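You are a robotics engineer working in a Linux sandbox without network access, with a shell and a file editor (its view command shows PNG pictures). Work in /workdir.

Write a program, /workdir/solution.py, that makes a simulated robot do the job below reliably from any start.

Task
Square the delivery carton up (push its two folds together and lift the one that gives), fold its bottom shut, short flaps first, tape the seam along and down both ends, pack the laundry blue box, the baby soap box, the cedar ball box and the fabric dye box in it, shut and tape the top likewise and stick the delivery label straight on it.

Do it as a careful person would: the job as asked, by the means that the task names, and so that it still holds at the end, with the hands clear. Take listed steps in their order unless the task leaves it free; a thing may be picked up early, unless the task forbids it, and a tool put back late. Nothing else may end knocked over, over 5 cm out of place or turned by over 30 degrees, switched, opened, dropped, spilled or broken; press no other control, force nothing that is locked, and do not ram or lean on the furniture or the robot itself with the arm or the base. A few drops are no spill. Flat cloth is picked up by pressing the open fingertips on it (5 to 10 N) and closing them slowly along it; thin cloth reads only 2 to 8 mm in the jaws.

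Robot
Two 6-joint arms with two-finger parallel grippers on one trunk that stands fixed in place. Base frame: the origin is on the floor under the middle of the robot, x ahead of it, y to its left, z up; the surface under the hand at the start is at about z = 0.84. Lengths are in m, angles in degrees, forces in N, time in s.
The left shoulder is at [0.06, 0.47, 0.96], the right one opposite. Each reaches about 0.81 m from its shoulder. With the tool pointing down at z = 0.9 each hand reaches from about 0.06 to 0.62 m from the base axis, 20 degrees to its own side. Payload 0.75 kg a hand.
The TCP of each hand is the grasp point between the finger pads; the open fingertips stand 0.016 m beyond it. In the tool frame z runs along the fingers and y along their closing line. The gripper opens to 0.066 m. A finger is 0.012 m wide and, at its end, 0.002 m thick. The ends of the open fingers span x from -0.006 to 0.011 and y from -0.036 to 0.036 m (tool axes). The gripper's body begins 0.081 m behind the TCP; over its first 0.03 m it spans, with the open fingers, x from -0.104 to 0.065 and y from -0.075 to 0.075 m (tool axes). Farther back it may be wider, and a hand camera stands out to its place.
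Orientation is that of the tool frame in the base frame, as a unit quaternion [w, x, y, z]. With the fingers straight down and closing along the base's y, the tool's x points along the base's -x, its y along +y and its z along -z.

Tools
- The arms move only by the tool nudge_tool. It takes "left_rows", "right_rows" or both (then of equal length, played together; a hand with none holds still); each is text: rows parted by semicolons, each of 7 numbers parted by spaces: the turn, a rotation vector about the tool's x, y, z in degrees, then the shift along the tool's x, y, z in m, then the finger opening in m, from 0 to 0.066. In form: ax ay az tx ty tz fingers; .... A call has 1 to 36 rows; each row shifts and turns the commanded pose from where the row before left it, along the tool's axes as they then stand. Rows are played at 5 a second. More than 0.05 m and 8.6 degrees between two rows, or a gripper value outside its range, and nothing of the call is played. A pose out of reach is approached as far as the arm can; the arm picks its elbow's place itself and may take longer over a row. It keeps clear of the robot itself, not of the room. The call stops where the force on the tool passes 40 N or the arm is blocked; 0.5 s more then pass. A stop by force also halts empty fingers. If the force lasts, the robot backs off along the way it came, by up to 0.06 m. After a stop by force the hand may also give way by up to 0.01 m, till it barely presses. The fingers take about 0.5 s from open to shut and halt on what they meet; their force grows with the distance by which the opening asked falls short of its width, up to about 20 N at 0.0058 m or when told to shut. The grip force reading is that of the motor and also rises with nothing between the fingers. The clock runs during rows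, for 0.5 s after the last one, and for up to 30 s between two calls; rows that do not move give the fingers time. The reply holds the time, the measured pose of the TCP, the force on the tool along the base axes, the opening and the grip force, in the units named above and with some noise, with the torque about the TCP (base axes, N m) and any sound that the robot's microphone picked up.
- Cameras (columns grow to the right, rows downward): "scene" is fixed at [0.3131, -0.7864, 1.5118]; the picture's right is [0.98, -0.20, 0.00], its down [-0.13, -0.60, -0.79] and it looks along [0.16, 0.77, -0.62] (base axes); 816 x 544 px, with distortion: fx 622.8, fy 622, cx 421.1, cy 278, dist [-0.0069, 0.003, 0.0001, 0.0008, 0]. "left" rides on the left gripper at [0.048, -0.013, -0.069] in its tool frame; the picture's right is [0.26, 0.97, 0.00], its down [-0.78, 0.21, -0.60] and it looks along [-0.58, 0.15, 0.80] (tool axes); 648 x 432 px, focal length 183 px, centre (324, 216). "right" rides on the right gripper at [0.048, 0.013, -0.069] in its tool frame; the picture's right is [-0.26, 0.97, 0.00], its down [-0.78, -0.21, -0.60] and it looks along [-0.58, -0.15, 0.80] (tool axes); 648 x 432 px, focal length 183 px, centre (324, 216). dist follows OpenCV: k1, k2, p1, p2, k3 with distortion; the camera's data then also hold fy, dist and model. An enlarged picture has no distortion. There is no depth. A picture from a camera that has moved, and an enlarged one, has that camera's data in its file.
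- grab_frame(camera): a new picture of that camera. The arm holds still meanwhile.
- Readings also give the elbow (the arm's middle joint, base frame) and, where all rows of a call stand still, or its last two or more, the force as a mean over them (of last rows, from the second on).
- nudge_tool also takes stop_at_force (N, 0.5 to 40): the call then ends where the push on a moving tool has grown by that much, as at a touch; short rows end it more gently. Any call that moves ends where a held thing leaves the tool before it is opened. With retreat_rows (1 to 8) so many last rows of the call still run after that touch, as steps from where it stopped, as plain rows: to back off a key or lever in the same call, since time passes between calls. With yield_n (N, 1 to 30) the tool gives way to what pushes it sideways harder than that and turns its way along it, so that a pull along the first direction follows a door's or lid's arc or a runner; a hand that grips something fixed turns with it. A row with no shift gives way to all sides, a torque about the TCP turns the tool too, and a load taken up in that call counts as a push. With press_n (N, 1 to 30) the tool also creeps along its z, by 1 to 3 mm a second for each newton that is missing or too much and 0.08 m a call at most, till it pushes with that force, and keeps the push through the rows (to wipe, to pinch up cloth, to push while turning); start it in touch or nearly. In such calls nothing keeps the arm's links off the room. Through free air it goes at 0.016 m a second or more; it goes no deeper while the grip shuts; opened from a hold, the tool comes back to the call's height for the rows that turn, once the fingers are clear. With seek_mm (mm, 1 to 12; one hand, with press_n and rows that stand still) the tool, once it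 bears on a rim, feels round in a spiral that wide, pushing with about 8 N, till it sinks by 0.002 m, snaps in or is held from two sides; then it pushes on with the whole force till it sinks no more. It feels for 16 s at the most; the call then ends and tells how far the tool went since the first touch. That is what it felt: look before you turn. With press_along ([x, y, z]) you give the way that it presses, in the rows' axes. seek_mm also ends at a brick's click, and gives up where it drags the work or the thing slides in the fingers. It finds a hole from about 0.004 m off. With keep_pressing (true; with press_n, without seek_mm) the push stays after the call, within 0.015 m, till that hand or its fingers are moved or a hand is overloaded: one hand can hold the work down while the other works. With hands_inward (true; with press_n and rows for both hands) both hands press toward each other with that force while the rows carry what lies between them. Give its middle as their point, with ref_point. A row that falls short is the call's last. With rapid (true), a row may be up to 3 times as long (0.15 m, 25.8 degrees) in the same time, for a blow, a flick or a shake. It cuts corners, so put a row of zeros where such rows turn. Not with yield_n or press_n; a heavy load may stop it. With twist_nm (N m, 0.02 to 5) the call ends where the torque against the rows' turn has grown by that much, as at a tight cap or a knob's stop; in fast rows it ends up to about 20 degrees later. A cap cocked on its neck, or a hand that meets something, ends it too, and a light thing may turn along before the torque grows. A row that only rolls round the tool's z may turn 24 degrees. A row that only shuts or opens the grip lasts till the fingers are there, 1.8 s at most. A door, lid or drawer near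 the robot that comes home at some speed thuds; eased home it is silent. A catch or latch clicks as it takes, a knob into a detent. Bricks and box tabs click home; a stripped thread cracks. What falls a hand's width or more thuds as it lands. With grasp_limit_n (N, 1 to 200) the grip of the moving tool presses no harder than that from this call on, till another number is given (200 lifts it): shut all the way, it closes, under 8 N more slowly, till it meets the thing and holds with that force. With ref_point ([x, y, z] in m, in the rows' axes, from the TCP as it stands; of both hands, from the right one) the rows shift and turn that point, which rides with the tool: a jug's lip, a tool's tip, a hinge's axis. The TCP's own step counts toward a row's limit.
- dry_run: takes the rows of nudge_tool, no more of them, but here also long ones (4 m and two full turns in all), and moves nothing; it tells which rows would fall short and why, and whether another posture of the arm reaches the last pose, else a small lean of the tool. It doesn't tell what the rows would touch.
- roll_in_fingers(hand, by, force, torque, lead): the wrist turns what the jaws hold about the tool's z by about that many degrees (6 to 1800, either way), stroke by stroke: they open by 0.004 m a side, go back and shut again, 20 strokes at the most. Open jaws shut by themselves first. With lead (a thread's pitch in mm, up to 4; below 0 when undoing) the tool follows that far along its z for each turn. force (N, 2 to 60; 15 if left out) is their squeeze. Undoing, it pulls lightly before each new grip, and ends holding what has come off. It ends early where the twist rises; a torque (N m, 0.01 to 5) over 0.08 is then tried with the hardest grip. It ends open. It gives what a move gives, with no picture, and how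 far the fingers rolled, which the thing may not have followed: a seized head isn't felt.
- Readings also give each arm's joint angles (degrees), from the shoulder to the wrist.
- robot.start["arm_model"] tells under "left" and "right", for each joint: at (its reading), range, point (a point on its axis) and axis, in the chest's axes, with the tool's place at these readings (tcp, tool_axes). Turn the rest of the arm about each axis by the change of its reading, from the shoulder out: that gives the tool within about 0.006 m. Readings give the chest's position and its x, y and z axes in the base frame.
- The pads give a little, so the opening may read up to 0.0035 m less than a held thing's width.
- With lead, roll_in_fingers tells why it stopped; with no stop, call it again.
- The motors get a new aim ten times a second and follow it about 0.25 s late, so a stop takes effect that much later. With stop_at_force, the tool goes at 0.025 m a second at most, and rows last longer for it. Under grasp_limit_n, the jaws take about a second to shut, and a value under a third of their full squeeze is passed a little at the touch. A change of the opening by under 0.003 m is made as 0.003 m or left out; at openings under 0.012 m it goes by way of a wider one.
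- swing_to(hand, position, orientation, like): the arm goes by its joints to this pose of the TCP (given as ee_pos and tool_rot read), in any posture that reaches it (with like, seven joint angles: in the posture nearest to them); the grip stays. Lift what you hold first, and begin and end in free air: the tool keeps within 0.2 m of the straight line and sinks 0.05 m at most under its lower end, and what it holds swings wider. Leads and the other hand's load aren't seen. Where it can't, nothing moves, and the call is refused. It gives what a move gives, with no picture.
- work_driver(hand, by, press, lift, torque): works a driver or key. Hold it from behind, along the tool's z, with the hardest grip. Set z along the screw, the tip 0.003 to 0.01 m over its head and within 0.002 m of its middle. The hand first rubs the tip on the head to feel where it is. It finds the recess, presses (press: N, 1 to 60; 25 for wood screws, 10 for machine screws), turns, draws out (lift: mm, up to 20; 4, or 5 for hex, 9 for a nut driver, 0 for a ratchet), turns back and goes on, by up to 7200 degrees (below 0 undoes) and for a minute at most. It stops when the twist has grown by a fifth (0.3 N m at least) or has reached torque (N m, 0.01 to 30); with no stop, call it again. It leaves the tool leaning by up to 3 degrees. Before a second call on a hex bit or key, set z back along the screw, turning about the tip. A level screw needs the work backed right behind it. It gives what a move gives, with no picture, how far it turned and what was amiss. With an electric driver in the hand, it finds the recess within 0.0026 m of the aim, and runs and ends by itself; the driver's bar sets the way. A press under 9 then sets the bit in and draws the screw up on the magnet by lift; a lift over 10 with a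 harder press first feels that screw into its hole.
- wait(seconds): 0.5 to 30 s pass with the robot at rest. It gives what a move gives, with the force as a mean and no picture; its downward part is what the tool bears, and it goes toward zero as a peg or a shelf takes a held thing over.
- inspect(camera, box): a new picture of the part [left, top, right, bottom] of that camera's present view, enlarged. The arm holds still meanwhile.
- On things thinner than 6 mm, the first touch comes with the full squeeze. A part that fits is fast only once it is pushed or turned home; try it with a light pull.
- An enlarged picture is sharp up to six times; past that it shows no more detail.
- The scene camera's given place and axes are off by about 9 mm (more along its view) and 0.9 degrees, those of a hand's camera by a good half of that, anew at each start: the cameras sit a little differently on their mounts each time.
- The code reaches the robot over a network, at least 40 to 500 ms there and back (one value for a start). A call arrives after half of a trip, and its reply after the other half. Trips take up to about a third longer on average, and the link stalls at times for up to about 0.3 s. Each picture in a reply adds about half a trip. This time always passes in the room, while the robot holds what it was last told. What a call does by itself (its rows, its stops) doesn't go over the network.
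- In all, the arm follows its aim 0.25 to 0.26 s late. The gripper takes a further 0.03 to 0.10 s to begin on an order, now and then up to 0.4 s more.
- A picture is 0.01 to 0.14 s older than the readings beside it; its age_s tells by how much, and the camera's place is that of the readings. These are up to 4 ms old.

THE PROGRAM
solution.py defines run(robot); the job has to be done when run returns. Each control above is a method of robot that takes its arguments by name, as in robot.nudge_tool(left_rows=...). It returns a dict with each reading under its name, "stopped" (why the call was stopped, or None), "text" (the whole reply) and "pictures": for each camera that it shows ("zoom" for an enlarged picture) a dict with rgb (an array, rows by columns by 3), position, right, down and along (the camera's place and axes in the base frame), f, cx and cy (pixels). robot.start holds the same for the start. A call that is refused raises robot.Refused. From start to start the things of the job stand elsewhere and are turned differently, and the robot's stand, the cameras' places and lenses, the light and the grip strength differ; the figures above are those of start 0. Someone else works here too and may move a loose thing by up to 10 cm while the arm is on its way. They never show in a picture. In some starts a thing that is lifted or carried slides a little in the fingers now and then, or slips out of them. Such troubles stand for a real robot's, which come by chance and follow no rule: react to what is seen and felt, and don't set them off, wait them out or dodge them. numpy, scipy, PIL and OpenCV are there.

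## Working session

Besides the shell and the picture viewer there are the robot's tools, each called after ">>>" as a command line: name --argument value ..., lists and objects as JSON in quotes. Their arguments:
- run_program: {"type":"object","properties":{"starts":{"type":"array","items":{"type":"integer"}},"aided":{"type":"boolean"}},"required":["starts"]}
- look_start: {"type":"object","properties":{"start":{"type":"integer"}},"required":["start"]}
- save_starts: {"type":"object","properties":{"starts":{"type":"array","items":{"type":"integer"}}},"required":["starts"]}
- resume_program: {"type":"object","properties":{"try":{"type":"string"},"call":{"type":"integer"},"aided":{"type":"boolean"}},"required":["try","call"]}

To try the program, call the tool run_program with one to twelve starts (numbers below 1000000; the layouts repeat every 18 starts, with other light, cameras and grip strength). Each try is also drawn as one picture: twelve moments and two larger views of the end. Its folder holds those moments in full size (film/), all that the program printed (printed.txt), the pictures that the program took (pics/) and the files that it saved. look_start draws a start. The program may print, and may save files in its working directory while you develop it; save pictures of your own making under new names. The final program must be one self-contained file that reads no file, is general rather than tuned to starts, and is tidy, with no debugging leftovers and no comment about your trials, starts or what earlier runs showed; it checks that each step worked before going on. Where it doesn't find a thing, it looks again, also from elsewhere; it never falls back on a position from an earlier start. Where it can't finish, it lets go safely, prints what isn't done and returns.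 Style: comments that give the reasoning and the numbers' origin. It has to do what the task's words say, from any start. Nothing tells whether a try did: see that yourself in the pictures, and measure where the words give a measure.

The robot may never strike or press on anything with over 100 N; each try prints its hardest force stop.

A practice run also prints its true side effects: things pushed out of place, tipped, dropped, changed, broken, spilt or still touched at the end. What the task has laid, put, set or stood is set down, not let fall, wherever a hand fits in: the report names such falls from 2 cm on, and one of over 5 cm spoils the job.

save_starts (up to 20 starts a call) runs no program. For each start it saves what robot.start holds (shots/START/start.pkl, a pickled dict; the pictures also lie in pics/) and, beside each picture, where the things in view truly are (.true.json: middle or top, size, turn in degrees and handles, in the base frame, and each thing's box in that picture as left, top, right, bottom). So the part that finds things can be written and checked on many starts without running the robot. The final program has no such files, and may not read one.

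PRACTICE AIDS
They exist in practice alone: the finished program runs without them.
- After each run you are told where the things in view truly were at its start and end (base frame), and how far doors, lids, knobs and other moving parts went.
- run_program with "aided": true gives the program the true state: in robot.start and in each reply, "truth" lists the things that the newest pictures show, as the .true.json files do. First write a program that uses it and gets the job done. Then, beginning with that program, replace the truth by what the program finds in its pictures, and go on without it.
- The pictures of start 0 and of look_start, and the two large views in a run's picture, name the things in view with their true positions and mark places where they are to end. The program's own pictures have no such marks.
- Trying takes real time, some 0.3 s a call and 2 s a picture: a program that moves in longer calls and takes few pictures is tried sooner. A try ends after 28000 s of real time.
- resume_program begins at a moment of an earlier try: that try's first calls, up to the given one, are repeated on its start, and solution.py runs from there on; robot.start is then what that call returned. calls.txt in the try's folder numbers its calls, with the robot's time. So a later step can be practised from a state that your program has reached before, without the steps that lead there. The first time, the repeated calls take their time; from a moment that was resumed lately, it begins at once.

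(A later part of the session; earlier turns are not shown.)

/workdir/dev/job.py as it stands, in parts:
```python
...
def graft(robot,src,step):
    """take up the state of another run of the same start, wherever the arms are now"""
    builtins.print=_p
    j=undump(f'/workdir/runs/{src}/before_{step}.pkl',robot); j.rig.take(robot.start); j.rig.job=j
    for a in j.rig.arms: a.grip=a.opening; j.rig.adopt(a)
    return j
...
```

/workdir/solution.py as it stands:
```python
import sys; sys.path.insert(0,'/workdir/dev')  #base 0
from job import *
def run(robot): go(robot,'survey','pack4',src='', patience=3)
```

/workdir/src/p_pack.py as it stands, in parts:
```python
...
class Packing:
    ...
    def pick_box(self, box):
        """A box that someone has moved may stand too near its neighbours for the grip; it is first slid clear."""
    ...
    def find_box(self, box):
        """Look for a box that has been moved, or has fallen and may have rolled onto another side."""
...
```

```bash
cd /workdir; sed -n 110,262p src/p_pack.py; sed -n 35,85p src/n_tape.py
```

```text
            starts = [poke(place(point) - 0.006 * inward, inward, R) for R in ways if R[:, 2] @ (inward - 0.9 * Z) > 0]
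            for far in (0.025, 0.05, 0.08, 0.11, 0.14):
                yield (far + 0.008) * inward, 0.0, starts, pushed(box, point * (1, 1, 0), far * inward, wall)

    def roomiest(self, starts, shift, opening, others):
        """Of some first poses for a nudge, the one that leaves room enough, or most: that gap, itself, its posture."""
        left, best = self.left, (-1, None, None)
        for pose in starts:
            way = [pose.ahead(-back) + shift * share for back, share in (
                (0.03, 0), (0.03, 1), (0.015, 0), (0.015, 1), (0, 0), (0, 0.33), (0, 0.67), (0, 1))]
            for course in left.courses(way)[:1] if max(map(left.stretch, way)) < REACH else ():
                if all(gap_to(left, q, others, opening=opening) > best[0] for q in course[::-1]):
                    best = min(gap_to(left, q, others, opening=opening) for q in course), pose, course[0]
            if best[0] > CRAMPED:
                break
        return best

    def best_nudge(self, box):
        """The nudge that frees a hemmed-in box; else one after which it can be pinched; else the farthest out."""
        others, outline, options = self.neighbours(box), edge_points(box.parts, 0.01), []
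        outline = outline[outline[:, 2] > 0]

        def overhang(place):
            return sum(point[0] < self.table_edge + 0.02 or self.support(point) != self.support(box.pose.p)
                       for point in place(box.parts[0] * 0.4))

        for shift, opening, starts, places in self.nudges(box):
            gaps = [distances(place(outline), others).min() for place in places]
            if min(gaps) < min(gaps[0], 0) or overhang(places[-1]) > overhang(box.pose):
                continue
            gap, pose, like = self.roomiest(starts, shift, opening, others)
            if gap > 0:
                room, place, *_ = self.box_grip(box, places[-1])
                if room > CRAMPED:
                    merit = min(room, 0.008) - 0.02 * norm(shift) + 0.002 * bool(opening)
                else:
                    pinch = self.roomiest(pinches(box, place), 0 * X, box.size[1] + PLAY, others)[0]
                    out = distances(place([(-box.size[0] / 2, 0, 0.03)]), others).min()
                    merit = out / 10 - (0.01 if pinch > CRAMPED else 1)
                options.append((merit + 5 * min(gap, CRAMPED), shift, opening, pose, like, places[-1]))
        return max(options, key=lambda option: option[0])[1:] if options else None

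    def nudge_box(self, box, shift, opening, pose, like, place):
        rig, left = self.rig, self.left
        self.travel(left, pose.ahead(-0.03), opening, like)
        rig.move({left: pose.ahead(-0.018)}, speed=0.06)
        rig.settle(left)
        rig.move({left: pose}, speed=0.04)
        if opening:
            rig.move({left: 0.0}, hold=5, grasp_limit_n=BOX_GRIP)
        rig.move({left: [pose + shift, opening, pose.ahead(-0.03) + shift]}, speed=0.04)
        box.pose = place

    def pick_box(self, box):
        """A box that someone has moved may stand too near its neighbours for the grip; it is first slid clear."""
        rig, left = self.rig, self.left
        for tries_left in range(6)[::-1]:
            gap, box.pose, pose, like = self.box_grip(box, box.pose)
            nudge = gap < CRAMPED and tries_left > 1 and self.best_nudge(box)
            if nudge:
                self.nudge_box(box, *nudge)
            elif gap < -0.003:
                raise Trouble(f'the hand does not fit round the {box.name}')
            elif self.reach_for_box(box, pose, like):
                self.grip_box(left, box)
                return rig.move({left: left.goal + 0.07 * Z}, speed=0.08)
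            self.find_box(box)
        raise Trouble(f'the {box.name} does not stay where it was seen')

    def reach_for_box(self, box, pose, like):
        """Bring the open jaws round a box. Tells whether it was still there, as seen twice on the way down."""
        rig, left, grip = self.rig, self.left, box.pose.inv() * pose
        self.travel(left, pose + 0.07 * Z, OPEN, like)
        if not self.stays(box, left):
            return False
        pose = box.pose * grip
        rig.move({left: pose + 0.03 * Z}, speed=0.1)
        rig.settle(left)
        there = self.stays(box, left, 0.006)
        rig.move({left: pose + 0.07 * Z * (not there)}, speed=0.05)
        return there

    def grip_box(self, arm, box):
        self.rig.move({arm: 0.0}, hold=5, grasp_limit_n=BOX_GRIP)
        if abs(arm.opening - box.size[1]) > 0.008:
            self.rig.move({arm: OPEN})
            raise Trouble(f'the {box.name} is not between the jaws')
        if box.holder:
            self.let_go(box)
        self.carry(arm, box, 0.06)

    def find_box(self, box):
        """Look for a box that has been moved, or has fallen and may have rolled onto another side."""
        views, near = [], box.pose.p
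        for swerve, enough in ((0, 0.8), (35, 0.7), (-35, 0.6)):
            views = views[-1:] + [self.watch(self.left, vec(*near[:2], TABLE), 0.3, swerve, 60)]
            views.insert(0, self.shot('scene'))
            near = spot(views, box.colours, box.pose.p[:2] - 0.2, box.pose.p[:2] + 0.2, TABLE + 0.03, 0.04)
            tries = [Thing(box.name, box.colours, size) for size in (box.size, box.size[[0, 2, 1]])]
            before, box.pose = box.pose, None
            # A box's top is mostly white print, so its colour may be strongest at an end.
            scores = [self.search(it, views, Pose(vec(*near[:2], self.support(near) + it.size[2] / 2)), 0.05,
                                  range(0, 180, 15), enough) for it in tries]
            box.pose = before
            if max(scores):
                vars(box).update(vars(tries[int(scores[1] > scores[0] + 0.05)]))
                return
        raise Trouble(f'the {box.name} was not found')

    def handing_place(self, box):
        """Where both hands reach the box: as near the open carton's middle as can be, in case it falls."""
        carton, blocks = self.carton, self.blocks()

        def reaches(arm, way):
            return max(map(arm.stretch, way)) < REACH and any(gap_to(arm, course[0], blocks) > 0.025
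                                                              for course in arm.courses(way))

        for along, across, pitch, toward in itertools.product(
                np.arange(0.03, 0.2, 0.015), (0.015, 0.04), (-10, 0, 12, 25, 40), (-85, -78, -95, -65)):
            height = HINGE[1] + FLAP + 0.05 + box.size[0] / 2 * sind(abs(pitch))
            place = Pose(carton.pose((along, across, height)), rot_z(toward) @ rot_y(pitch))
            take = place * right_grip(box)
            if reaches(self.left, [place * box.in_hand.inv()]) and reaches(self.right, [take, take.ahead(-0.06)]):
                return place
        self.put_box_back(box)

    def put_box_back(self, box):
        self.set_down(box, box.pose, OPEN)
        raise Trouble(f'the {box.name} did not sit well in the left hand')

    def hand_over(self, box):
        """Only the right arm reaches down into the carton, so it takes the box from the left hand."""
        rig, left, right = self.rig, self.left, self.right
        for _ in range(3):
            place, before = self.handing_place(box), box.in_hand
            self.travel(left, place * before.inv())
            rig.settle(left)
            self.travel(right, (place * right_grip(box)).ahead(-0.06), OPEN, like=vec(60, 0, 90, 0, 90, 10))
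            if self.see_held(box, self.shots('left', 'right')) and norm(turn_of(before.R.T @ box.in_hand.R)) < 12:
                break
            self.see_held(box, [self.watch(right, place.p, 0.25, 20, 20), *self.shots('left', 'scene')])
        else:
            self.put_box_back(box)
        take = left.pose * box.in_hand * right_grip(box)
        rig.move({right: take.ahead(-0.035)}, speed=0.06)
        rig.settle(right)
        rig.move({right: take}, speed=0.04)
        self.grip_box(right, box)
        rig.move({left: [OPEN, left.goal - box.pose.R[:, 0] * 0.05, left.goal - box.pose.R[:, 0] * 0.13 + 0.03 * Z]})

    def stow(self, box, end, side):
        """Set the box down in a quarter of the carton. The hand leans toward the middle both ways."""
        carton, rig, right = self.carton, self.rig, self.right
    for index, view in enumerate(views):
        if unit(view.pose.p - points[0, 0]) @ normal > 0.3:
            pixels = view.pixels(points)
            rgb = view.sample(pixels)
            tint = np.log(rgb + 4) @ vec(1, -1, 0)
            usable = view.sees(points.reshape(-1, 3)).reshape(tint.shape).all(1) & (rgb[:, 0, 1] < 0.96 * view.ceiling)
            contrast[index] = np.median(tint[:, :6], 1) - np.median(tint[:, 6:], 1)
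            sharpness[index] = np.linalg.norm(np.gradient(pixels[:, 0], axis=0), axis=1) * usable
    # Glare may hide the tape from one camera; a blurred view may hide a gap.
    return np.where(sharpness > sharpness.max(0) / 2, contrast, -1).max(0)[sharpness.any(0)]


class Taping:
    """Takes the tape gun, tapes the seam that faces up, and lays the gun down."""

    def over_handle(self, gun, along, depth):
        """The right tool over the handle of the lying gun, its TCP that far below the handle's axis."""
        return Pose(gun((along, HANDLE[1], -depth)), aim(heading(gun.R[:, 0]), 90))

    def reach_for_gun(self, along, depth, above, opening):
        """Bring the right hand over the lying gun's handle, and see from there that it has not been moved."""
        for _ in range(4):
            self.travel(self.right, self.over_handle(self.gun.pose, along, depth) + above * Z, opening, FROM_ABOVE)
            if self.stays(self.gun, self.right, 0.006, 0.4):  # the red handle hardly shows against a red floor
                self.gun_home = self.gun_home or self.gun.pose
                return self.over_handle(self.gun.pose, along, depth)
            self.see(self.gun, self.right, 0.3, 75)
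        raise Trouble('the tape gun does not stay where it was seen')

    def slide_gun(self, goal):
        """Take the lying gun's handle between the fingertips and slide it over its board."""
        rig, right = self.rig, self.right
        start, end = self.reach_for_gun(-0.052, 0.004, 0.08, OPEN), self.over_handle(goal, -0.052, 0.004)
        rig.move({right: start + 0.035 * Z}, speed=0.08)
        rig.settle(right)
        rig.move({right: start}, speed=0.06)
        rig.settle(right)
        rig.move({right: 0.0}, hold=2)
        rig.move({right: end}, speed=0.06)
        rig.move({right: [0.05, end + 0.07 * Z]})
        self.gun.pose = goal
        self.see(self.gun, right, 0.3, 75)

    def overhanging(self, y):
        """The gun at that y, lying with the place where it is held 27 mm out over the table's edge.

        Where its handle would then touch the right arm's foot, it lies up to 45 mm to one side."""
        point = vec(self.table_edge - y * sind(self.table_slant) - 0.027 - HANDLE[0], y, 0)
        ahead, aside, _ = point + HANDLE_END - self.right.shoulder
        lacking = math.sqrt(max((FOOT + 0.014) ** 2 - ahead ** 2, 0)) - abs(aside)
        point += Y * math.copysign(np.clip(lacking, 0, 0.045), aside)
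```

```bash
cd /workdir; cat runs/150_start4013/printed.txt; tail -n 90 runs/150_start4013/calls.txt | cut -c1-160 | head -60; ls runs/150_start4013/pics | tail -40; cat dev/drv.py
```

```text
pack the cedar ball box: what the left hand held has slipped out
pack the cedar ball box: the cedar ball box does not stay where it was seen
pack the cedar ball box: the cedar ball box does not stay where it was seen
pack the cedar ball box: the cedar ball box does not stay where it was seen
pack the cedar ball box: the cedar ball box does not stay where it was seen
pack the cedar ball box: the cedar ball box does not stay where it was seen
Stopped, because six tries to pack the cedar ball box failed. Not done: pack the cedar ball box, pack the fabric dye box, fold the short top flaps, fold the long top flaps, tape the top, put the tape gun back, stick the label on.
610 916.8 s swing_to
611 917.0 s grab_frame
612 917.3 s grab_frame
613 921.0 s swing_to
614 921.2 s grab_frame
615 923.4 s swing_to
616 923.6 s grab_frame
617 923.9 s grab_frame
618 926.3 s nudge_tool
619 928.6 s nudge_tool
620 930.0 s swing_to
621 930.2 s grab_frame
622 931.7 s swing_to
623 931.9 s grab_frame
624 932.1 s grab_frame
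625 935.3 s swing_to
626 935.5 s grab_frame
627 937.7 s swing_to
628 937.9 s grab_frame
629 938.1 s grab_frame
630 941.7 s swing_to
631 941.9 s grab_frame
632 944.1 s swing_to
633 944.3 s grab_frame
634 944.7 s grab_frame
635 948.6 s swing_to
636 948.7 s grab_frame
637 951.0 s swing_to
638 951.1 s grab_frame
639 951.4 s grab_frame
640 955.1 s swing_to
641 955.3 s grab_frame
642 957.5 s swing_to
643 957.7 s grab_frame
644 958.0 s grab_frame
645 961.8 s swing_to
646 962.0 s grab_frame
647 964.2 s swing_to
648 964.4 s grab_frame
649 964.7 s grab_frame
650 968.4 s swing_to
651 968.6 s grab_frame
652 970.9 s swing_to
653 971.1 s grab_frame
654 971.4 s grab_frame
655 973.7 s nudge_tool
656 976.0 s nudge_tool
657 977.4 s swing_to
658 977.6 s grab_frame
659 979.1 s swing_to
660 979.3 s grab_frame
661 979.6 s grab_frame
662 983.5 s swing_to
663 983.7 s grab_frame
664 985.4 s swing_to
665 985.5 s grab_frame
666 987.6 s nudge_tool
667 989.1 s nudge_tool
668 991.4 s nudge_tool
669 994.3 s nudge_tool
678_left.json
678_left.png
679_scene.json
679_scene.png
681_left.json
681_left.png
683_left.json
683_left.png
684_scene.json
684_scene.png
686_left.json
686_left.png
688_left.json
688_left.png
689_scene.json
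689_scene.png
693_left.json
693_left.png
695_right.json
695_right.png
696_scene.json
696_scene.png
698_right.json
698_right.png
700_right.json
700_right.png
707_left.json
707_left.png
708_left.json
708_left.png
709_scene.json
709_scene.png
717_right.json
717_right.png
719_right.json
719_right.png
721_right.json
721_right.png
732_right.json
732_right.png
"""python3 dev/drv.py STEP [LAST] [RUN] [k=v...]: writes solution.py that resumes before STEP of the newest run that has it; prints the resume arguments"""
import sys,glob,os,re
A=[a for a in sys.argv[1:] if '=' not in a]; kw=''.join(', '+a for a in sys.argv[1:] if '=' in a)
step=A[0]; last=next((a for a in A[1:] if not a[0].isdigit()),'end'); run=next((a for a in A[1:] if a[0].isdigit()),'')
src=''
if step!='survey':
    d=os.path.dirname(sorted(glob.glob(f'/workdir/runs/{run}*/before_{step}.pkl'))[-1]); src=os.path.basename(d)
    txt=open(d+('/log.txt' if os.path.exists(d+'/log.txt') else '/printed.txt')).read(); m=re.search(rf'== {step} call (\d+)',txt) or re.search(r'== finished call (\d+)',txt); ref=txt[:m.start()].count('refused')
    base=re.search(r'#base (\d+)',open(d+'/solution.py').read()); n=int(m[1])-1-ref+(int(base[1]) if base else 0)
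    print(f'resume try={src} call={n}')
else: n=0
open('/workdir/solution.py','w').write(f"import sys; sys.path.insert(0,'/workdir/dev')  #base {n}\nfrom job import *\ndef run(robot): go(robot,{step!r},{last!r},src={src!r}{kw})\n")
```

```bash
cd /workdir; cat src/e_see.py
```

```text
from d_ways import *
# ---------------------------------------------------------------- pictures

# Colours as log(red/green) and log(blue/green), measured in pictures: the ends of the stretch that each takes up from
# light to shade, and how far it scatters. Then its least and most brightness; the table's white reads 180 to 255.
COLOURS = {
    'card': ((0.11, -0.22), (0.2, -0.33), 0.085, 22, 240),
    'tan': ((0.12, -0.25), (0.12, -0.25), 0.14, 60, 270),  # card, before a camera's cast and exposure are known
    'tape': ((0.29, -0.47), (0.43, -0.95), 0.12, 20, 240),
    'red': ((0.55, 0.02), (1.25, -0.12), 0.17, 20, 240),
    'blue': ((-0.33, 0.45), (-0.9, 0.85), 0.17, 20, 240),
    'pink': ((0.22, 0.16), (0.7, 0.42), 0.1, 30, 255),
    'green': ((-0.3, -0.25), (-0.8, -0.8), 0.15, 20, 240),
    'purple': ((0.17, 0.38), (0.45, 0.85), 0.12, 20, 255),
    'grey': ((-0.1, 0.09), (-0.12, 0.13), 0.075, 40, 150),
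    'white': ((-0.02, 0.01), (-0.02, 0.02), 0.09, 140, 300),
    'dark': ((0, 0), (0, 0), 1.0, 1, 70),
    'glare': ((0, 0), (0, 0), 1.0, 145, 400),
}
GLOSSY = {colour for _, colour, _ in GOODS}
CARD_TINT = vec(0.125, 0, -0.24)  # how card reads in a camera without a cast
CARD_BLUE = 90, 130  # its blue in a camera that is well exposed: the one colour of it that never saturates


def nudged(change, about):
    """The small motion given as a shift in mm and a turn in degrees about a point."""
    return Pose(change[:3] / 1000).turned(change[3:], about + change[:3] / 1000) if change.any() else Pose()


class View:
    """A picture, where its camera truly was, and what of the robot stood in its way."""

    def __init__(self, picture, rig, camera):
        self.camera, self.arm = camera, {arm.name: arm for arm in rig.arms}.get(camera)
        self.rig, self.states = rig, {arm: (arm.read, arm.opening) for arm in rig.arms}
        self.told = Pose(picture['position'], np.column_stack([picture[key] for key in ('right', 'down', 'along')]))
        if self.arm:
            self.told = self.arm.forward(self.arm.read, self.arm.drawn).inv() * self.told
        self.focal = vec(picture['f'], picture.get('fy', picture['f']))
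        self.centre, self.lens = vec(picture['cx'], picture['cy']) - 0.5, picture.get('dist')
        self.raw = cv2.GaussianBlur(picture['rgb'].astype(np.float32), (0, 0), 0.7)
        self.size = vec(*self.raw.shape[1::-1])
        self.update()

    def placed(self, mount, error=None, base=None):
        """The camera's pose, if it sits off by `mount`, and its arm stands at `base` and reads short by `error`."""
        pose = nudged(mount, self.told.p) * self.told
        return self.arm.forward(self.states[self.arm][0] + error, base) * pose if self.arm else pose

    def update(self):
        """Work out colours, pose and hidden parts from the calibration as it now stands."""
        gains = np.float32(self.rig.tints[self.camera])
        self.ceiling = 255 * gains.min()
        self.rgb = np.minimum(self.raw * gains, self.ceiling)  # what is overexposed stays white
        self.pose = self.placed(self.arm.mount, self.arm.error) if self.arm else self.placed(self.rig.mount)
        self.hidden = np.concatenate([arm.solid(read + arm.error, opening)[-6 if arm is self.arm else 0:]
                                      for arm, (read, opening) in self.states.items()])

    def pixels(self, points, pose=None):
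        pose = pose or self.pose
        seen = (points - pose.p) @ pose.R
        flat = seen[..., :2] / np.maximum(seen[..., 2:], 1e-3)
        if self.lens is not None:
            (k1, k2, p1, p2, k3), r = self.lens, np.minimum((flat * flat).sum(-1, keepdims=True), 2)
            flat = flat * (1 + r * (k1 + r * (k2 + r * k3)) + 2 * (flat @ vec(p2, p1))[..., None]) + r * vec(p2, p1)
        return self.centre + self.focal * flat

    def inside(self, pixels):
        return ((pixels > 3) & (pixels < self.size - 4)).all(-1)

    def sees(self, points, blocks=()):
        hidden = np.concatenate([self.hidden, blocks]) if len(blocks) else self.hidden
        return self.inside(self.pixels(points)) & ~ray_hits(self.pose.p, points, hidden, 0.99)

    def sample(self, pixels, image=None):
        flat = pixels.reshape(-1, pixels.shape[-2], 2).astype(np.float32)
        image = self.rgb if image is None else image
        values = cv2.remap(image, flat, None, cv2.INTER_LINEAR, borderMode=cv2.BORDER_REPLICATE)
        return values.reshape(pixels.shape[:-1] + values.shape[2:])

    def likeness(self, rgb, names):
        """From 0 to 1: how much colours of this picture look like one of those named."""
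        log = np.log(rgb + 4)
        chroma, bright = log[..., ::2] - log[..., 1:2], rgb.mean(-1)
        # Red or blue that is overexposed is truly stronger than it reads; the less so, the whiter the colour is.
        leeway = (rgb[..., ::2] > 0.96 * self.ceiling) * 0.6 * np.ptp(log, axis=-1, keepdims=True)
        best = 0
        for name in names:
            start, end, scatter, darkest, brightest = COLOURS[name]
            way = vec(*end) - start
            off = chroma - start
            off = off - np.clip(off @ way / (way @ way + 1e-9), 0, 1)[..., None] * way
            off = off + np.clip(-off, 0, leeway)
            lit = np.clip((bright / darkest - 0.8) / 0.3, 0, 1) * np.clip((1.1 - bright / brightest) / 0.2, 0, 1)
            best = np.maximum(best, lit / (1 + ((off * off).sum(-1) / scatter ** 2) ** 2))
        return best

    def shows(self, points, names, blocks=()):
        """The likeness at some points in the room; 0 where they are hidden."""
        return self.likeness(self.sample(self.pixels(points)), names) * self.sees(points, blocks)


class Outline:
    """Points along the outline of some blocks as a camera sees it, each with the way out of it in the picture."""

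    def __init__(self, view, blocks, others=(), step=0.008):
        ends = np.array([(8 * i + a, 8 * i + b) for i in range(len(blocks)) for a, b in EDGES])
        corners = blocks.reshape(-1, 3)
        counts = (np.linalg.norm(corners[ends[:, 0]] - corners[ends[:, 1]], axis=1) / step + 0.3).astype(int)
        self.ends = np.repeat(ends, counts, 0)
        self.share = np.concatenate([(np.arange(n) + 0.5) / n for n in counts if n])[:, None]
        points, along = self.on(blocks), corners[self.ends[:, 1]] - corners[self.ends[:, 0]]
        eye = view.pose.p
        out = np.cross(along, points - eye)
        out /= np.linalg.norm(out, axis=1, keepdims=True) + 1e-12
        inward = ray_hits(eye, points + out * 0.0003, blocks)
        keep = inward != ray_hits(eye, points - out * 0.0003, blocks)
        out[inward] *= -1
        keep[keep] = ~ray_hits(eye, (points + out * 0.006)[keep], blocks)
        # Edges that are seen end on, or one behind the other, must not count many times over.
        first = np.unique(view.pixels(points[keep]) // 2.5, axis=0, return_index=True)[1]
        keep[keep] = np.isin(np.arange(keep.sum()), first)
        self.whole = keep.sum()
        for margin in (-0.003, 0.003):
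            keep[keep] = view.sees((points + out * margin)[keep], others)
        self.view, self.points, self.out = view, points[keep], out[keep]
        self.ends, self.share = self.ends[keep], self.share[keep]
        at = view.pixels(self.points)
        normal = (view.pixels(self.points + along[keep] * 0.001) - at)[:, ::-1] * (1, -1)
        normal /= np.linalg.norm(normal, axis=1, keepdims=True) + 1e-12
        across = ((view.pixels(self.points + self.out * 0.001) - at) * normal).sum(1)
        self.at, self.normal, self.scale = at, normal * np.sign(across)[:, None], np.abs(across) + 1e-3  # px a mm

    def on(self, blocks):
        corners = blocks.reshape(-1, 3)
        return corners[self.ends[:, 0]] * (1 - self.share) + corners[self.ends[:, 1]] * self.share

    def match(self, colours, reach):
        """Look up to `reach` mm across the outline for where the colour ends. Sets `edge` and `found`."""
        if not len(self.at):
            self.edge, self.found = self.at, np.zeros(0, bool)
            return self
        limit = np.clip(reach * self.scale, 2, 40)[:, None]
        steps = np.arange(-math.ceil(limit.max()) - 4, math.ceil(limit.max()) + 4.1, 0.5)
        line = self.at[:, None] + self.normal[:, None] * steps[:, None]
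        rgb = sum(self.view.sample(line + (self.normal[:, ::-1] * (k, -k))[:, None]) for k in (-1.5, 0, 1.5)) / 3
        # Where glare has bleached a glossy thing, its edge still shows against what is darker.
        choices = [colours, colours + ['glare']] if colours[0] in GLOSSY else [colours]
        like = gaussian_filter1d([self.view.likeness(rgb, names) for names in choices], 1.5)
        drop = (like[..., 4:-12] - like[..., 12:-4]).max(0)
        best = (drop * (1 - 0.3 * np.abs(steps[8:-8]) / limit) * (np.abs(steps[8:-8]) <= limit)).argmax(1)
        rows = np.arange(len(best))
        # The edge itself is where the colour is halfway between those on either side.
        near = rgb[rows[:, None], best[:, None] + np.arange(3, 14)]
        near = near - near[:, -2:].mean(1, keepdims=True)
        change = near[:, :2].mean(1, keepdims=True)
        share = (near * change).sum(2) / ((change ** 2).sum(2) + 1e-9)
        offset = steps[best + 8] - 2.75 + 0.5 * np.clip(share, 0, 1).sum(1)
        self.edge, self.found = self.at + self.normal * offset[:, None], drop[rows, best] > 0.4
        return self

    def misses(self, points, pose=None):
        """How many pixels the found edges lie outside these points."""
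        return ((self.edge - self.view.pixels(points, pose)) * self.normal).sum(1)[self.found]


def solve(misses, values, spread, prior, tolerance):
    """Least squares that outliers pull little at. `misses` gives pixels; `spread` is how sure the prior is."""
    for _ in range(3):
        now = misses(values)
        slopes = np.array([(misses(values + step) - now) * 100 for step in np.diag(spread / 100)]).T
        # Neighbouring points of an outline err alike, so each counts as if it were good to 1.5 px only.
        weight = 1 / (1 + (now / tolerance) ** 2) / max(1.5, tolerance) ** 2
        firmness = slopes.T * weight @ slopes + np.eye(len(values))
        values = values - spread * np.linalg.solve(firmness, slopes.T @ (weight * now) + (values - prior) / spread)
    return values


def fit(views, shape, prior, spread, colours, others=(), reaches=(14, 8, 4, 3), step=0.008):
    """Find the values for which the blocks `shape(values)` have the outline that the views show.

    Returns them, and the share of the visible outline that lies on an edge of the right colour."""
    count = len(prior)
    # Each camera may still be a little off: by 1 mm on a hand, and by 2.5 mm over the scene.
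    spread = np.r_[spread, np.repeat([0.001 if view.arm else 0.0025 for view in views], 3)]
    prior = values = np.r_[prior, np.zeros(3 * len(views))]
    for reach in reaches:
        blocks = shape(values[:count])
        outlines = [Outline(view, blocks, others, step).match(colours, reach) for view in views]

        def misses(values):
            blocks = shape(values[:count])
            return np.concatenate([outline.misses(outline.on(blocks) + shift)
                                   for outline, shift in zip(outlines, values[count:].reshape(-1, 3))])

        values = solve(misses, values, spread, prior, max(0.6, reach / 6))
    return values[:count], (np.abs(misses(values)) < 1.3).sum() / max(sum(len(o.at) for o in outlines), 25)


def sweep_for(views, blocks, colours, reach, turns, others=(), step=0.008):
    """For each turn, the motion on the table that brings the blocks' outline best onto their colour; best first."""
    middle = blocks.mean((0, 1))
    line = np.arange(-round(reach / step), round(reach / step) + 1) * step
    shifts = np.array([(x, y, 0) for x in line for y in line])
    maps = [cv2.GaussianBlur(view.likeness(view.rgb, colours).astype(np.float32), (0, 0), 1.5) for view in views]
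    found = []
    for angle in turns:
        motion, score = Pose().turned(angle * Z, middle), -0.1 * np.linalg.norm(shifts, axis=1)
        for view, image in zip(views, maps):
            outline = Outline(view, motion(blocks), others, step * 2)
            for side in (-1, 1) if len(outline.at) > 3 else ():
                at = view.pixels(outline.points + side * outline.out * step * 0.8 + shifts[:, None])
                score = score - side * (view.sample(at, image) * view.inside(at)).sum(1) / outline.whole
        found.append((score.max(), motion + shifts[score.argmax()]))
    return [motion for _, motion in sorted(found, key=lambda pair: -pair[0])]


def spot(views, colours, corner, far_corner, height, size):
    """Where, at that height between two corners, a patch of about that size has most of the colours."""
    xs, ys = (np.arange(a, b, 0.008) for a, b in zip(corner, far_corner))
    points = np.array([(x, y, height) for x in xs for y in ys])
    total, count = sum(view.shows(points, colours) for view in views), 1.0 + sum(view.sees(points) for view in views)
    score = cv2.blur((total / count).reshape(len(xs), len(ys)), (round(size / 0.008),) * 2)
    return points[score.argmax()]
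```

```bash
cd /workdir; cat dev/job.py; ls runs/151_start4013 runs/150_start4013; sed -n 385,470p runs/150_start4013/calls.txt | tr '\n' ';' | cut -c1-3000
```

```text
"""dev: the real Job, with every look compared with the truth and logged"""
from rec import *
import builtins
_print=builtins.print
def _p(*a,**k):
    with open('log.txt','a') as f: _print(re.sub(r' +',' ',' '.join(map(str,a))).replace('[ ','['),file=f)
mm=lambda v,n=0:(np.asarray(v)*1000).round(n).astype(float if n else int)
def fake(T): return type('r',(),{'reply':{'truth':list(T.values())}})()
STEPS='survey open square short crease long tape turn spread pack1 pack2 pack3 pack4 short2 top tape2 home label end'.split()
class Dev(Job):
    real=True; table_slant=-.65; cheat=False; verbose=False
    def __init__(s,robot):
        Job.__init__(s,robot); s.T={}
    def refusals(s,robot): return open('log.txt').read().count('refused') if os.path.exists('log.txt') else 0
    def T_(s,views=()):
        T={}
        for v in views: T.update(v.truth)
        T.update(truth(s.rig)); return T
    def shot(s,c):
        v=Job.shot(s,c); s.T.update(v.truth); return v
    def troubled(s):
        import traceback; print('  at call',s.robot._n,' < '.join(f'{f.name}:{f.lineno}' for f in traceback.extract_tb(sys.exc_info()[2])[::-1]))
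        dump(s,'trouble_%03d.pkl'%s.robot._n,s.rig); s.troubles=getattr(s,'troubles',0)+1
        if s.troubles>s.patience: raise SystemError('enough')
    patience=6
    def find_flat_carton(s):
        V=Job.find_flat_carton(s)
        if s.T:
            t=tmodel(fake(s.T)); G=place_of(s.carton)*place_of(t).inv(); p=place_of(t).p; R=rot_z(heading(G.R[:,0]))
            s.rig.gauge=G=Pose(G(p)*(1,1,0)+p*Z-R@p,R)
            for v in V: v.truth={k:h._gauged(t,G) for k,t in v.truth.items()}
            print('gauge',mm(G(p)-p),round(heading(R[:,0]),1),[a.error.round(1).tolist() for a in s.rig.arms])
        s.log('cal',V); return V
    def log(s,tag,views,*more):
        os.makedirs('looks',exist_ok=True); dump((s,views,*more),'looks/%03d_%s.pkl'%(s.robot._n,tag.replace(' ','_')),s.rig)
    def true_pose(s,thing,views=()):
        T=s.T_(views); t=T.get({'tape gun':'red tape gun'}.get(thing.name,thing.name))
        if not t: return None,None
        if thing is s.gun and thing.holder:
            P=s.right.pose.inv(); c=P(t['centre']); u=unit(c-P(t['handles'][0])-.0165*Y); w=unit(np.cross(u,Y)); return s.right.pose*Pose(c,np.column_stack([u,np.cross(w,u),w])),t
        yaw=t['yaw']+(90 if thing.name[-4:] in('abel','eder','oard') else 0)
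        return Pose(vec(*t['centre'])+Z*BOARD/2*thing.name.endswith('board'),rot_z(yaw)),t
    def seen(s,thing,views,pose,agreement):
        P,t=s.true_pose(thing,views); o=[pose.p]
        if P and thing is s.gun and thing.holder:
            I=s.right.pose.inv(); piv=lambda p:'%.1f'%math.degrees(math.asin((I*p).R[2,0])); s.true_in_hand=I*P
            o=['roller err',mm(I(pose(ROLLER))-I(P(ROLLER))),'piv',piv(pose),'true',piv(P),mm((I*P).p)]
        elif P: o=['err',mm(pose.p-P.p,1),'yaw %.1f'%wrap(heading(pose.R[:,0])-heading(P.R[:,0]),180)]+(['tilt',t['tilt']] if t['tilt'] else [])
        print(f'[{s.robot._n}] see',thing.name.split()[-1 if thing.name[-1]!='x' else 0],'held'*bool(thing.holder),'%.2f'%agreement,*o)
        s.log(thing.name+'_held'*bool(thing.holder),views,thing,pose,P)
    def see_held(s,thing,cams):
        s.true_in_hand=None; ok=Job.see_held(s,thing,cams)
        if s.cheat and thing is s.gun and s.true_in_hand: thing.in_hand=s.true_in_hand
        return ok
    def nudge_box(s,box,shift,opening,pose,like,place):
        print('nudge',mm(shift),opening,'h%.0f d%.0f'%(heading(pose.R[:,2]),math.degrees(math.asin(-pose.R[2,2]))),'to',mm(place.p),round(heading(place.R[:,0]))); Job.nudge_box(s,box,shift,opening,pose,like,place)
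    def true_carton(s,views=()):
        T=s.T_(views)
        if not T: return None
        t=s.rig.tc=tmodel(fake(T),getattr(s.rig,'tc',None)); return t if t is None or t.lies else canon(t,s.carton.seam)
    def seen_carton(s,views,c,agreement):
        t=s.true_carton(views); d=lambda a:str(np.round(a).astype(int)).replace('  ',' ')
        print(f'[{s.robot._n}] see carton %.2f'%agreement,mm(c.pose.p),'s %.0f sh %.0f'%(c.seam,c.shear),d(c.flaps[1]),*(['err',mm(c.pose.p-t.pose.p,1),'%.1f %.1f'%(wrap(c.seam-t.seam),c.shear-t.shear),d(c.flaps[1]-t.flaps[1])] if t else []))
        s.log('carton',views,s.carton,c,t)
    def note(s,tag):
        t=s.true_carton() if s.verbose else None
        if t: print('  ',tag,f'n={s.robot._n}','dC',mm(t.pose.p-s.carton.pose.p),'ds %.0f sh %.0f'%(wrap(t.seam-s.carton.seam),t.shear),t.flaps[1].round().astype(int),*['%s%s op%.0f'%(a.name[0],mm(a.pose.p-a.goal.p),a.opening*1000) for a in s.rig.arms],*heard(s.rig))
    def look(s,tag):
        if not s.verbose or not s.T: return
        c=s.true_carton(); R=s.right; P,_=s.true_pose(s.gun); P=P or R.pose*s.gun.in_hand; Ci=s.carton.pose.inv()
        print('  ',*mm((tag[0],tag[1]-LID)),'dC',mm((Ci*c.pose).p),'ro',mm(c.pose.inv()(P(ROLLER))-LID*Z),'miss',mm(Ci.R@tag[3]),'st',mm(Ci.R@s.steer),'piv%.0f'%math.degrees(math.asin((R.pose.inv()*P).R[2,0])),*[x[7:] for x in heard(s.rig)])
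    def tl(s,tag):
        t=truth(s.rig).get('label'); Ci=s.carton.pose.inv()
        if s.verbose: print('  ',tag,t and (mm(Ci(t['centre'])-LID*Z),'yaw %.0f'%wrap(t['yaw']-90-s.carton.seam,180),t['tilt']),'tips',*[mm(Ci(a.pose.ahead(TIP).p)-LID*Z) for a in s.rig.arms],*heard(s.rig))
def go(robot,first='survey',last='end',src=None,**kw):
    """src: run folder whose state before step `first` is taken up"""
    import traceback; builtins.print=_p
    if src: j=undump(f'/workdir/runs/{src}/before_{first}.pkl',robot); j.rig.take(robot.start)
    else: j=Dev(robot)
    vars(j).update(kw); t=time.time(); j.rig.job=j
    for name in STEPS[STEPS.index(first):STEPS.index(last)+1]:
        dump(j,f'before_{name}.pkl',j.rig); print(f'== {name} call {robot._n} t={time.time()-t:.0f} made {robot._n-1-j.refusals(robot)}')
        try: j.survey() if name=='survey' else j.clear_away() if name=='end' else j.achieve(*j.steps()[STEPS.index(name)-1])
        except Trouble as e: print('TROUBLE',e,'call',robot._n); j.troubled(); _print('TROUBLE',name,e); return j
    if name!='end': dump(j,f'before_{STEPS[STEPS.index(name)+1]}.pkl',j.rig)
    print('== finished call',robot._n,'made',robot._n-1-j.refusals(robot)); return j
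def at_call(j,run,n):
    """put the arms of an undumped job where they were at that call"""
    for l in open(f'/workdir/runs/{run}/texts.txt'):
        if l.startswith(f'#{n} '):
            for a in j.rig.arms:
                g=eval(re.search(a.name+r'_joint angles: (\[.*?\])',l)[1]); a.read=vec(*g[:2],*g[3:])*a.signs; a.q=a.q_goal=a.read+a.error; a.pose=a.goal=a.forward(a.q); a.grip=a.opening=float(re.search(a.name+r'_opening: ([\d.]+)',l)[1])
def graft(robot,src,step):
    """take up the state of another run of the same start, wherever the arms are now"""
    builtins.print=_p
    j=undump(f'/workdir/runs/{src}/before_{step}.pkl',robot); j.rig.take(robot.start); j.rig.job=j
    for a in j.rig.arms: a.grip=a.opening; j.rig.adopt(a)
    return j
def cramp(j,box,target,rounds=4):
    """slide a box toward a target (offset from the label's near end), to practise freeing it"""
    L=j.left; goal=j.label.pose((-LABEL[0]/2,0,0))[:2]+target
    for _ in range(rounds):
        others=j.neighbours(box); outline=edge_points(box.parts,.01); outline=outline[outline[:,2]>0]; best=[]
        for shift,opening,starts,places in sorted(j.nudges(box),key=lambda n:norm(n[3][-1].p[:2]-goal)+(0 if n[1] else .012)):
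            if norm(places[-1].p[:2]-goal)>norm(box.pose.p[:2]-goal)-.008: break
            if min(distances(p(outline),others).min() for p in places)<.005: continue
            g,pose,like=j.roomiest(starts,shift,opening,others)
            if g>CRAMPED: best=(shift,opening,pose,like,places[-1]); break
        if not best: break
        j.nudge_box(box,*best); j.find_box(box)
    print('CRAMPED at',mm(box.pose.p[:2]-goal+target),'gap',mm(j.box_grip(box,box.pose)[0]))
runs/150_start4013:
calls.txt
film
film.png
pics
printed.txt
solution.py

runs/151_start4013:
before_crease.pkl
before_long.pkl
before_open.pkl
before_pack1.pkl
before_pack2.pkl
before_pack3.pkl
before_pack4.pkl
before_short.pkl
before_short2.pkl
before_spread.pkl
before_square.pkl
before_survey.pkl
before_tape.pkl
before_turn.pkl
calls.txt
film
film.png
log.txt
looks
pics
printed.txt
solution.py
texts.txt
trace.pkl
385 623.2 s grab_frame;386 623.5 s grab_frame;387 625.0 s nudge_tool;388 626.9 s nudge_tool;389 631.0 s nudge_tool;390 634.6 s nudge_tool;391 636.3 s swing_to;392 636.5 s grab_frame;393 636.8 s grab_frame;394 637.1 s grab_frame;395 637.9 s grab_frame;396 638.2 s grab_frame;397 639.9 s nudge_tool;398 641.4 s nudge_tool;399 642.7 s nudge_tool;400 644.4 s nudge_tool;401 646.5 s nudge_tool;402 647.5 s nudge_tool;403 649.0 s nudge_tool;404 649.1 s grab_frame;405 651.8 s swing_to;406 652.1 s grab_frame;407 654.4 s swing_to;408 654.6 s grab_frame;409 654.9 s grab_frame;410 658.6 s swing_to;411 659.8 s swing_to;412 659.9 s grab_frame;413 661.2 s nudge_tool;414 662.1 s nudge_tool;415 663.0 s nudge_tool;416 663.9 s nudge_tool;417 664.0 s grab_frame;418 665.5 s nudge_tool;419 669.5 s nudge_tool;420 671.3 s nudge_tool;421 672.6 s swing_to;422 674.0 s swing_to;423 676.0 s swing_to;424 676.2 s grab_frame;425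 676.5 s grab_frame;426 677.8 s nudge_tool;427 679.5 s nudge_tool;428 683.2 s nudge_tool;429 686.8 s nudge_tool;430 689.8 s swing_to;431 690.0 s grab_frame;432 690.3 s grab_frame;433 690.6 s grab_frame;434 691.3 s grab_frame;435 691.7 s grab_frame;436 693.3 s nudge_tool;437 694.8 s nudge_tool;438 696.1 s nudge_tool;439 698.0 s nudge_tool;440 700.1 s nudge_tool;441 701.1 s nudge_tool;442 702.5 s nudge_tool;443 702.7 s grab_frame;444 705.4 s swing_to;445 705.5 s grab_frame;446 708.1 s swing_to;447 708.3 s grab_frame;448 708.6 s grab_frame;449 712.0 s swing_to;450 712.1 s grab_frame;451 713.5 s nudge_tool;452 714.6 s nudge_tool;453 715.4 s nudge_tool;454 716.3 s nudge_tool;455 716.5 s grab_frame;456 717.9 s nudge_tool;457 721.8 s nudge_tool;458 724.0 s nudge_tool;459 724.9 s nudge_tool;460 726.2 s nudge_tool;461 728.5 s nudge_tool;462 730.4 s nudge_tool;463 731.4 s nudge_tool;464 731.6 s grab_frame;465 733.6 s swing_to;466 733.8 s grab_frame;467 735.3 s swing_to;468 735.5 s grab_frame;469 737.8 s swing_to;470 738.0 s grab_frame;
```

```bash
cd /workdir; sed -n 470,500p runs/150_start4013/calls.txt | tr '\n' ';'; echo; sed -n 1,22p src/p_pack.py; sed -n 275,315p src/p_pack.py; cat > solution.py <<'EOF'
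import sys; sys.path.insert(0,'/workdir/dev')  #base 463
from job import *
def run(robot):
    j=graft(robot,'151_start4013','pack3'); j.verbose=True; j.patience=1
    b=j.boxes[2]
    try:
        j.find_box(b)
        j.pick_box(b)
    except Trouble as e: print('TROUBLE',e)
EOF
```

```text
470 738.0 s grab_frame;471 738.2 s grab_frame;472 741.1 s swing_to;473 741.3 s grab_frame;474 743.4 s swing_to;475 743.6 s grab_frame;476 743.9 s grab_frame;477 747.1 s swing_to;478 747.4 s grab_frame;479 749.5 s swing_to;480 749.7 s grab_frame;481 750.2 s grab_frame;482 754.1 s swing_to;483 754.3 s grab_frame;484 756.5 s swing_to;485 756.8 s grab_frame;486 757.0 s grab_frame;487 760.7 s swing_to;488 760.9 s grab_frame;489 763.1 s swing_to;490 763.3 s grab_frame;491 763.6 s grab_frame;492 767.3 s swing_to;493 767.4 s grab_frame;494 769.6 s swing_to;495 769.8 s grab_frame;496 770.1 s grab_frame;497 773.5 s swing_to;498 773.8 s grab_frame;499 776.0 s swing_to;500 776.2 s grab_frame;
from o_turn import *
# ---------------------------------------------------------------- packing

SPREAD = -39  # where the long flaps rest after spreading
LEAN = 22  # the right hand holds a box leaning this far along it, so that its camera block fits in the carton
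BOX_GRIP = 10  # N; both hands squeeze a box at once, and together no harder than one can
CRAMPED = 0.003  # with a smaller gap, the errors of sight and of the arm may bring the hand against a neighbour
PLAY = 0.014  # for a pinch the jaws open only this much wider than the box
FLOOR = 2 * CARD - LID


def right_grip(box):
    """The right tool in a box's axes: deep and near the middle, so that it keeps the box if that slides a little."""
    return tip(vec(0.009, 0, box.size[2] / 2 - 0.021), aim(180, 90 - LEAN))


def pushed(box, point, shift, wall):
    """The poses of a box while a fingertip that does not slip takes a point of it along.

    It rubs at its four corners, so the farther the push misses its middle, the more it turns. Where it meets the
    wall, it swings about the fingertip."""
    poses, outline, steps = [box.pose], edge_points(box.parts, 0.008), math.ceil(norm(shift) / 0.008)
        rig.move({right: way[1]}, speed=0.08)
        rig.settle(right)
        # If the arm is held back, the box stands on one that has fallen in; there is room for that under the lid.
        for y, height in ((0.031, 0.025), (0.034, 0.006)):
            rig.move({right: at(0.046, y, height)}, speed=0.04)
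            if right.pose.p[2] > right.goal.p[2] + 0.007:
                rig.move({right: right.pose - 0.002 * Z}, speed=0.04)
                break
        self.let_go(box)
        rig.move({right: float(box.size[1] + 0.008)}, hold=2)
        rig.move({right: way[::-1]}, speed=0.08)

    def pack(self, box, end, side):
        if not box.holder:
            self.pick_box(box)
        if box.holder is self.left:
            self.hand_over(box)
        self.stow(box, end, side)
        self.account_for(box)

    def account_for(self, box):
        """After a box has left the hands: it is in the carton, and needs no place any more, or else on the table."""
        for arm in self.rig.arms:
            self.rig.move({arm: OPEN}, grasp_limit_n=200)
        if self.is_packed(box):
            box.pose = None
        else:
            self.find_box(box)

    def is_packed(self, box):
        """Whether a fifth of a box's top, by its colour, shows within the carton from above."""
        carton = self.carton
        points = carton.pose([(x, y, FLOOR + 0.03) for x in np.arange(-0.1, 0.101, 0.005)
                              for y in np.arange(-0.065, 0.066, 0.005)])
        for swerve in (None, 0, 40):
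            view = self.shot('right') if swerve is None else self.watch(self.right, carton.pose.p, 0.26, swerve, 78)
            shown = view.shows(points, box.colours, carton.blocks())
            print('packed', box.name, (shown > 0.5).sum() * 0.005 ** 2 / (box.size[0] * box.size[1]))
            if (shown > 0.5).sum() * 0.005 ** 2 > box.size[0] * box.size[1] / 5:
                return True
        return False
```

>>> resume_program --try "150_start4013" --call 463 --aided true

```text
start 4013: the program ran to its end; ended at 746 s after 11 calls; force stops 0; side effects: pc cedar is still touched; picture: runs/152_start4013/film.png
truly, at the start (base frame, m): delivery carton middle [0.445, -0.115, 0.842], turned -90.0 degrees; laundry blue box middle [0.435, 0.2, 0.869], turned -90.0 degrees; delivery carton inside top [0.4, -0.115, 0.918], turned -90.0 degrees; baby soap box middle [0.435, 0.09, 0.868], turned -90.0 degrees; cedar ball box middle [0.35, 0.2, 0.87], turned -90.0 degrees; fabric dye box middle [0.35, 0.09, 0.867], turned -90.0 degrees; delivery label middle [0.56, 0.145, 0.926], turned -90.0 degrees; delivery carton front bottom flap middle [0.356, -0.115, 0.842], turned to 0.0 degrees (shut 90.0, open 0.0); delivery carton back bottom flap middle [0.356, -0.265, 0.851], turned to 0.0 degrees (shut 90.0, open 0.0); delivery carton left bottom flap middle [0.36, -0.08, 0.848], turned to 0.0 degrees (shut 90.0, open 0.0); delivery carton back wall middle [0.445, -0.265, 0.851], turned to 178.0 degrees (shut 90.0, open 0.0); delivery carton left wall middle [0.445, -0.08, 0.848], turned to 2.0 degrees (shut 90.0, open 0.0); delivery carton front top flap middle [0.534, -0.115, 0.842], turned to 0.0 degrees (shut 90.0, open 0.0);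 delivery carton left top flap middle [0.53, -0.08, 0.848], turned to 0.0 degrees (shut 90.0, open 0.0); delivery carton back top flap middle [0.534, -0.265, 0.851], turned to 0.0 degrees (shut 90.0, open 0.0); red tape gun middle [0.475, -0.49, 0.88], turned -2.0 degrees
truly, at the end (base frame, m): delivery carton middle [0.285, -0.163, 0.892], turned 133.0 degrees; laundry blue box middle [0.333, -0.062, 0.865], turned -47.0 degrees; delivery carton inside top [0.34, -0.11, 0.848], turned 133.0 degrees; baby soap box middle [0.396, -0.127, 0.864], turned 137.0 degrees; cedar ball box middle [0.351, 0.207, 0.939], turned -91.0 degrees; fabric dye box middle [0.35, 0.09, 0.867], turned -90.0 degrees; delivery label middle [0.56, 0.145, 0.926], turned -90.0 degrees; goods board middle [0.48, 0.145, 0.845], turned -90.0 degrees; label feeder middle [0.586, 0.145, 0.888], turned -90.0 degrees; delivery carton front top flap middle [0.267, -0.18, 0.972], turned to -39.7 degrees (shut 90.0, open 0.0); delivery carton right top flap middle [0.262, -0.028, 0.977], turned to 0.8 degrees (shut 90.0, open 0.0); delivery carton back top flap middle [0.408, -0.04, 0.975], turned to -33.1 degrees (shut 90.0, open 0.0); delivery carton right wall middle [0.262, -0.027, 0.892], turned to 88.1 degrees (shut 90.0, open 0.0); delivery carton back wall middle [0.393, -0.054, 0.892], turned to 91.9 degrees (shut 90.0, open 0.0); delivery carton right bottom flap middle [0.289, -0.054, 0.846], turned to 89.9 degrees (shut 90.0, open 0.0); delivery carton left top flap middle [0.415, -0.189, 0.977], turned to 1.3 degrees (shut 90.0, open 0.0)
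truly, parts that move: delivery carton front bottom flap turns from 90 (shut) to 0 (open) degrees: 0 at the start, -0.1 to 90.4 on the way, 90.3 at the end; delivery carton back bottom flap turns from 90 (shut) to 0 (open) degrees: 0 at the start, 0 to 90.4 on the way, 90 at the end; delivery carton left bottom flap turns from 90 (shut) to 0 (open) degrees: 0 at the start, 0 to 155.1 on the way, 89.9 at the end; delivery carton back wall turns from 90 (shut) to 0 (open) degrees: 178 at the start, 47.8 to 178 on the way, 91.9 at the end; delivery carton left wall turns from 90 (shut) to 0 (open) degrees: 2 at the start, 2 to 132.2 on the way, 88.1 at the end; delivery carton front top flap turns from 90 (shut) to 0 (open) degrees: 0 at the start, -69.9 to 1.4 on the way, -39.7 at the end; delivery carton left top flap turns from 90 (shut) to 0 (open) degrees: 0 at the start, 0 to 1.3 on the way, 1.3 at the end; delivery carton back top flap turns from 90 (shut) to 0 (open) degrees: 0 at the start, -60.2 to 4.8 on the way, -33.1 at the end
```

```bash
cd /workdir; cat runs/152_start4013/log.txt; ls runs/152_start4013/looks; grep -n "def truth\|def undump\|def dump" -A12 dev/*.py | head -70
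```

```text
[4] see cedar 0.96 err [0.3 -1. -0.1] yaw 1.6
[4] see cedar 0.95 err [-1.9 0. 2.9] yaw 0.8
[6] see cedar 1.00 err [0.2 -1.2 -0.2] yaw 0.1
[9] see cedar 1.00 err [0.4 -1.2 -0.3] yaw -0.0
004_cedar_ball_box.pkl
006_cedar_ball_box.pkl
009_cedar_ball_box.pkl
dev/h.py:12:def truth(rig): return {t['name'].replace('delivery ',''):_gauged(t,getattr(rig,'gauge',Pose())) for t in rig.reply.get('truth') or []}
dev/h.py-13-def show(rig,tag,*arms):
dev/h.py-14-    for a in arms or rig.arms:
dev/h.py-15-        print(f'{tag} n={rig.robot._n} {a.name[0]} p={a.pose.p} err={((a.pose.p-a.goal.p)*1000).round(1)} F={a.force.round(0)} op={a.opening}'.replace('  ',' '))
dev/h.py-16-def tcarton(rig,tag=''):
dev/h.py-17-    T=truth(rig); o=[]
dev/h.py-18-    for k,t in T.items():
dev/h.py-19-        if k.startswith('carton') and 'now' in t: o.append(''.join(w[0] for w in k.split()[1:])+'=%.0f'%t['now'])
dev/h.py-20-    c=T.get('carton'); i=T.get('carton inside')
dev/h.py-21-    print(tag,'carton',c and (c['centre'],c['yaw'],c['tilt']),'in',i and (i['top'],i['yaw']),' '.join(sorted(o)))
dev/h.py-22-def tthing(rig,name,tag=''):
dev/h.py-23-    t=truth(rig).get(name); print(tag,name,t and [t.get(k) for k in('centre','yaw','tilt','handles','size')])
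dev/h.py-24-def pic(rig,cam='scene'): return rig.take(rig.robot.grab_frame(camera=cam))['pictures'][cam]
--
dev/rec.py:12:def dump(obj,path,rig):
dev/rec.py-13-    r=rig.reply; rig.reply={'truth':r.get('truth')}; _P(open(path,'wb')).dump(obj); rig.reply=r
dev/rec.py:14:def undump(path,robot=None): return type('U',(pickle.Unpickler,),{'persistent_load':lambda s,k:robot})(open(path,'rb')).load()
dev/rec.py-15-import h; _P=h._P
dev/rec.py-16-_take=Rig.take
dev/rec.py-17-def _t(s,reply):
dev/rec.py-18-    if reply.get('text') and hasattr(s.robot,'_n'):
dev/rec.py-19-        x=reply['text']; open('texts.txt','a').write(f'#{s.robot._n} '+' | '.join(l for l in x.split('\n') if not re.match(r'(left|right)_(tool_rot|torque|elbow|grip)|chest',l))[:1500]+'\n')
dev/rec.py-20-    return _take(s,reply)
dev/rec.py-21-Rig.take=_t
dev/rec.py-22-_take2=Rig.take
dev/rec.py-23-def _t2(s,reply):
dev/rec.py-24-    r=_take2(s,reply)
dev/rec.py-25-    if reply.get('text') and hasattr(s.robot,'_n'):
dev/rec.py-26-        j=getattr(s,'job',None); c=j and j.carton
```

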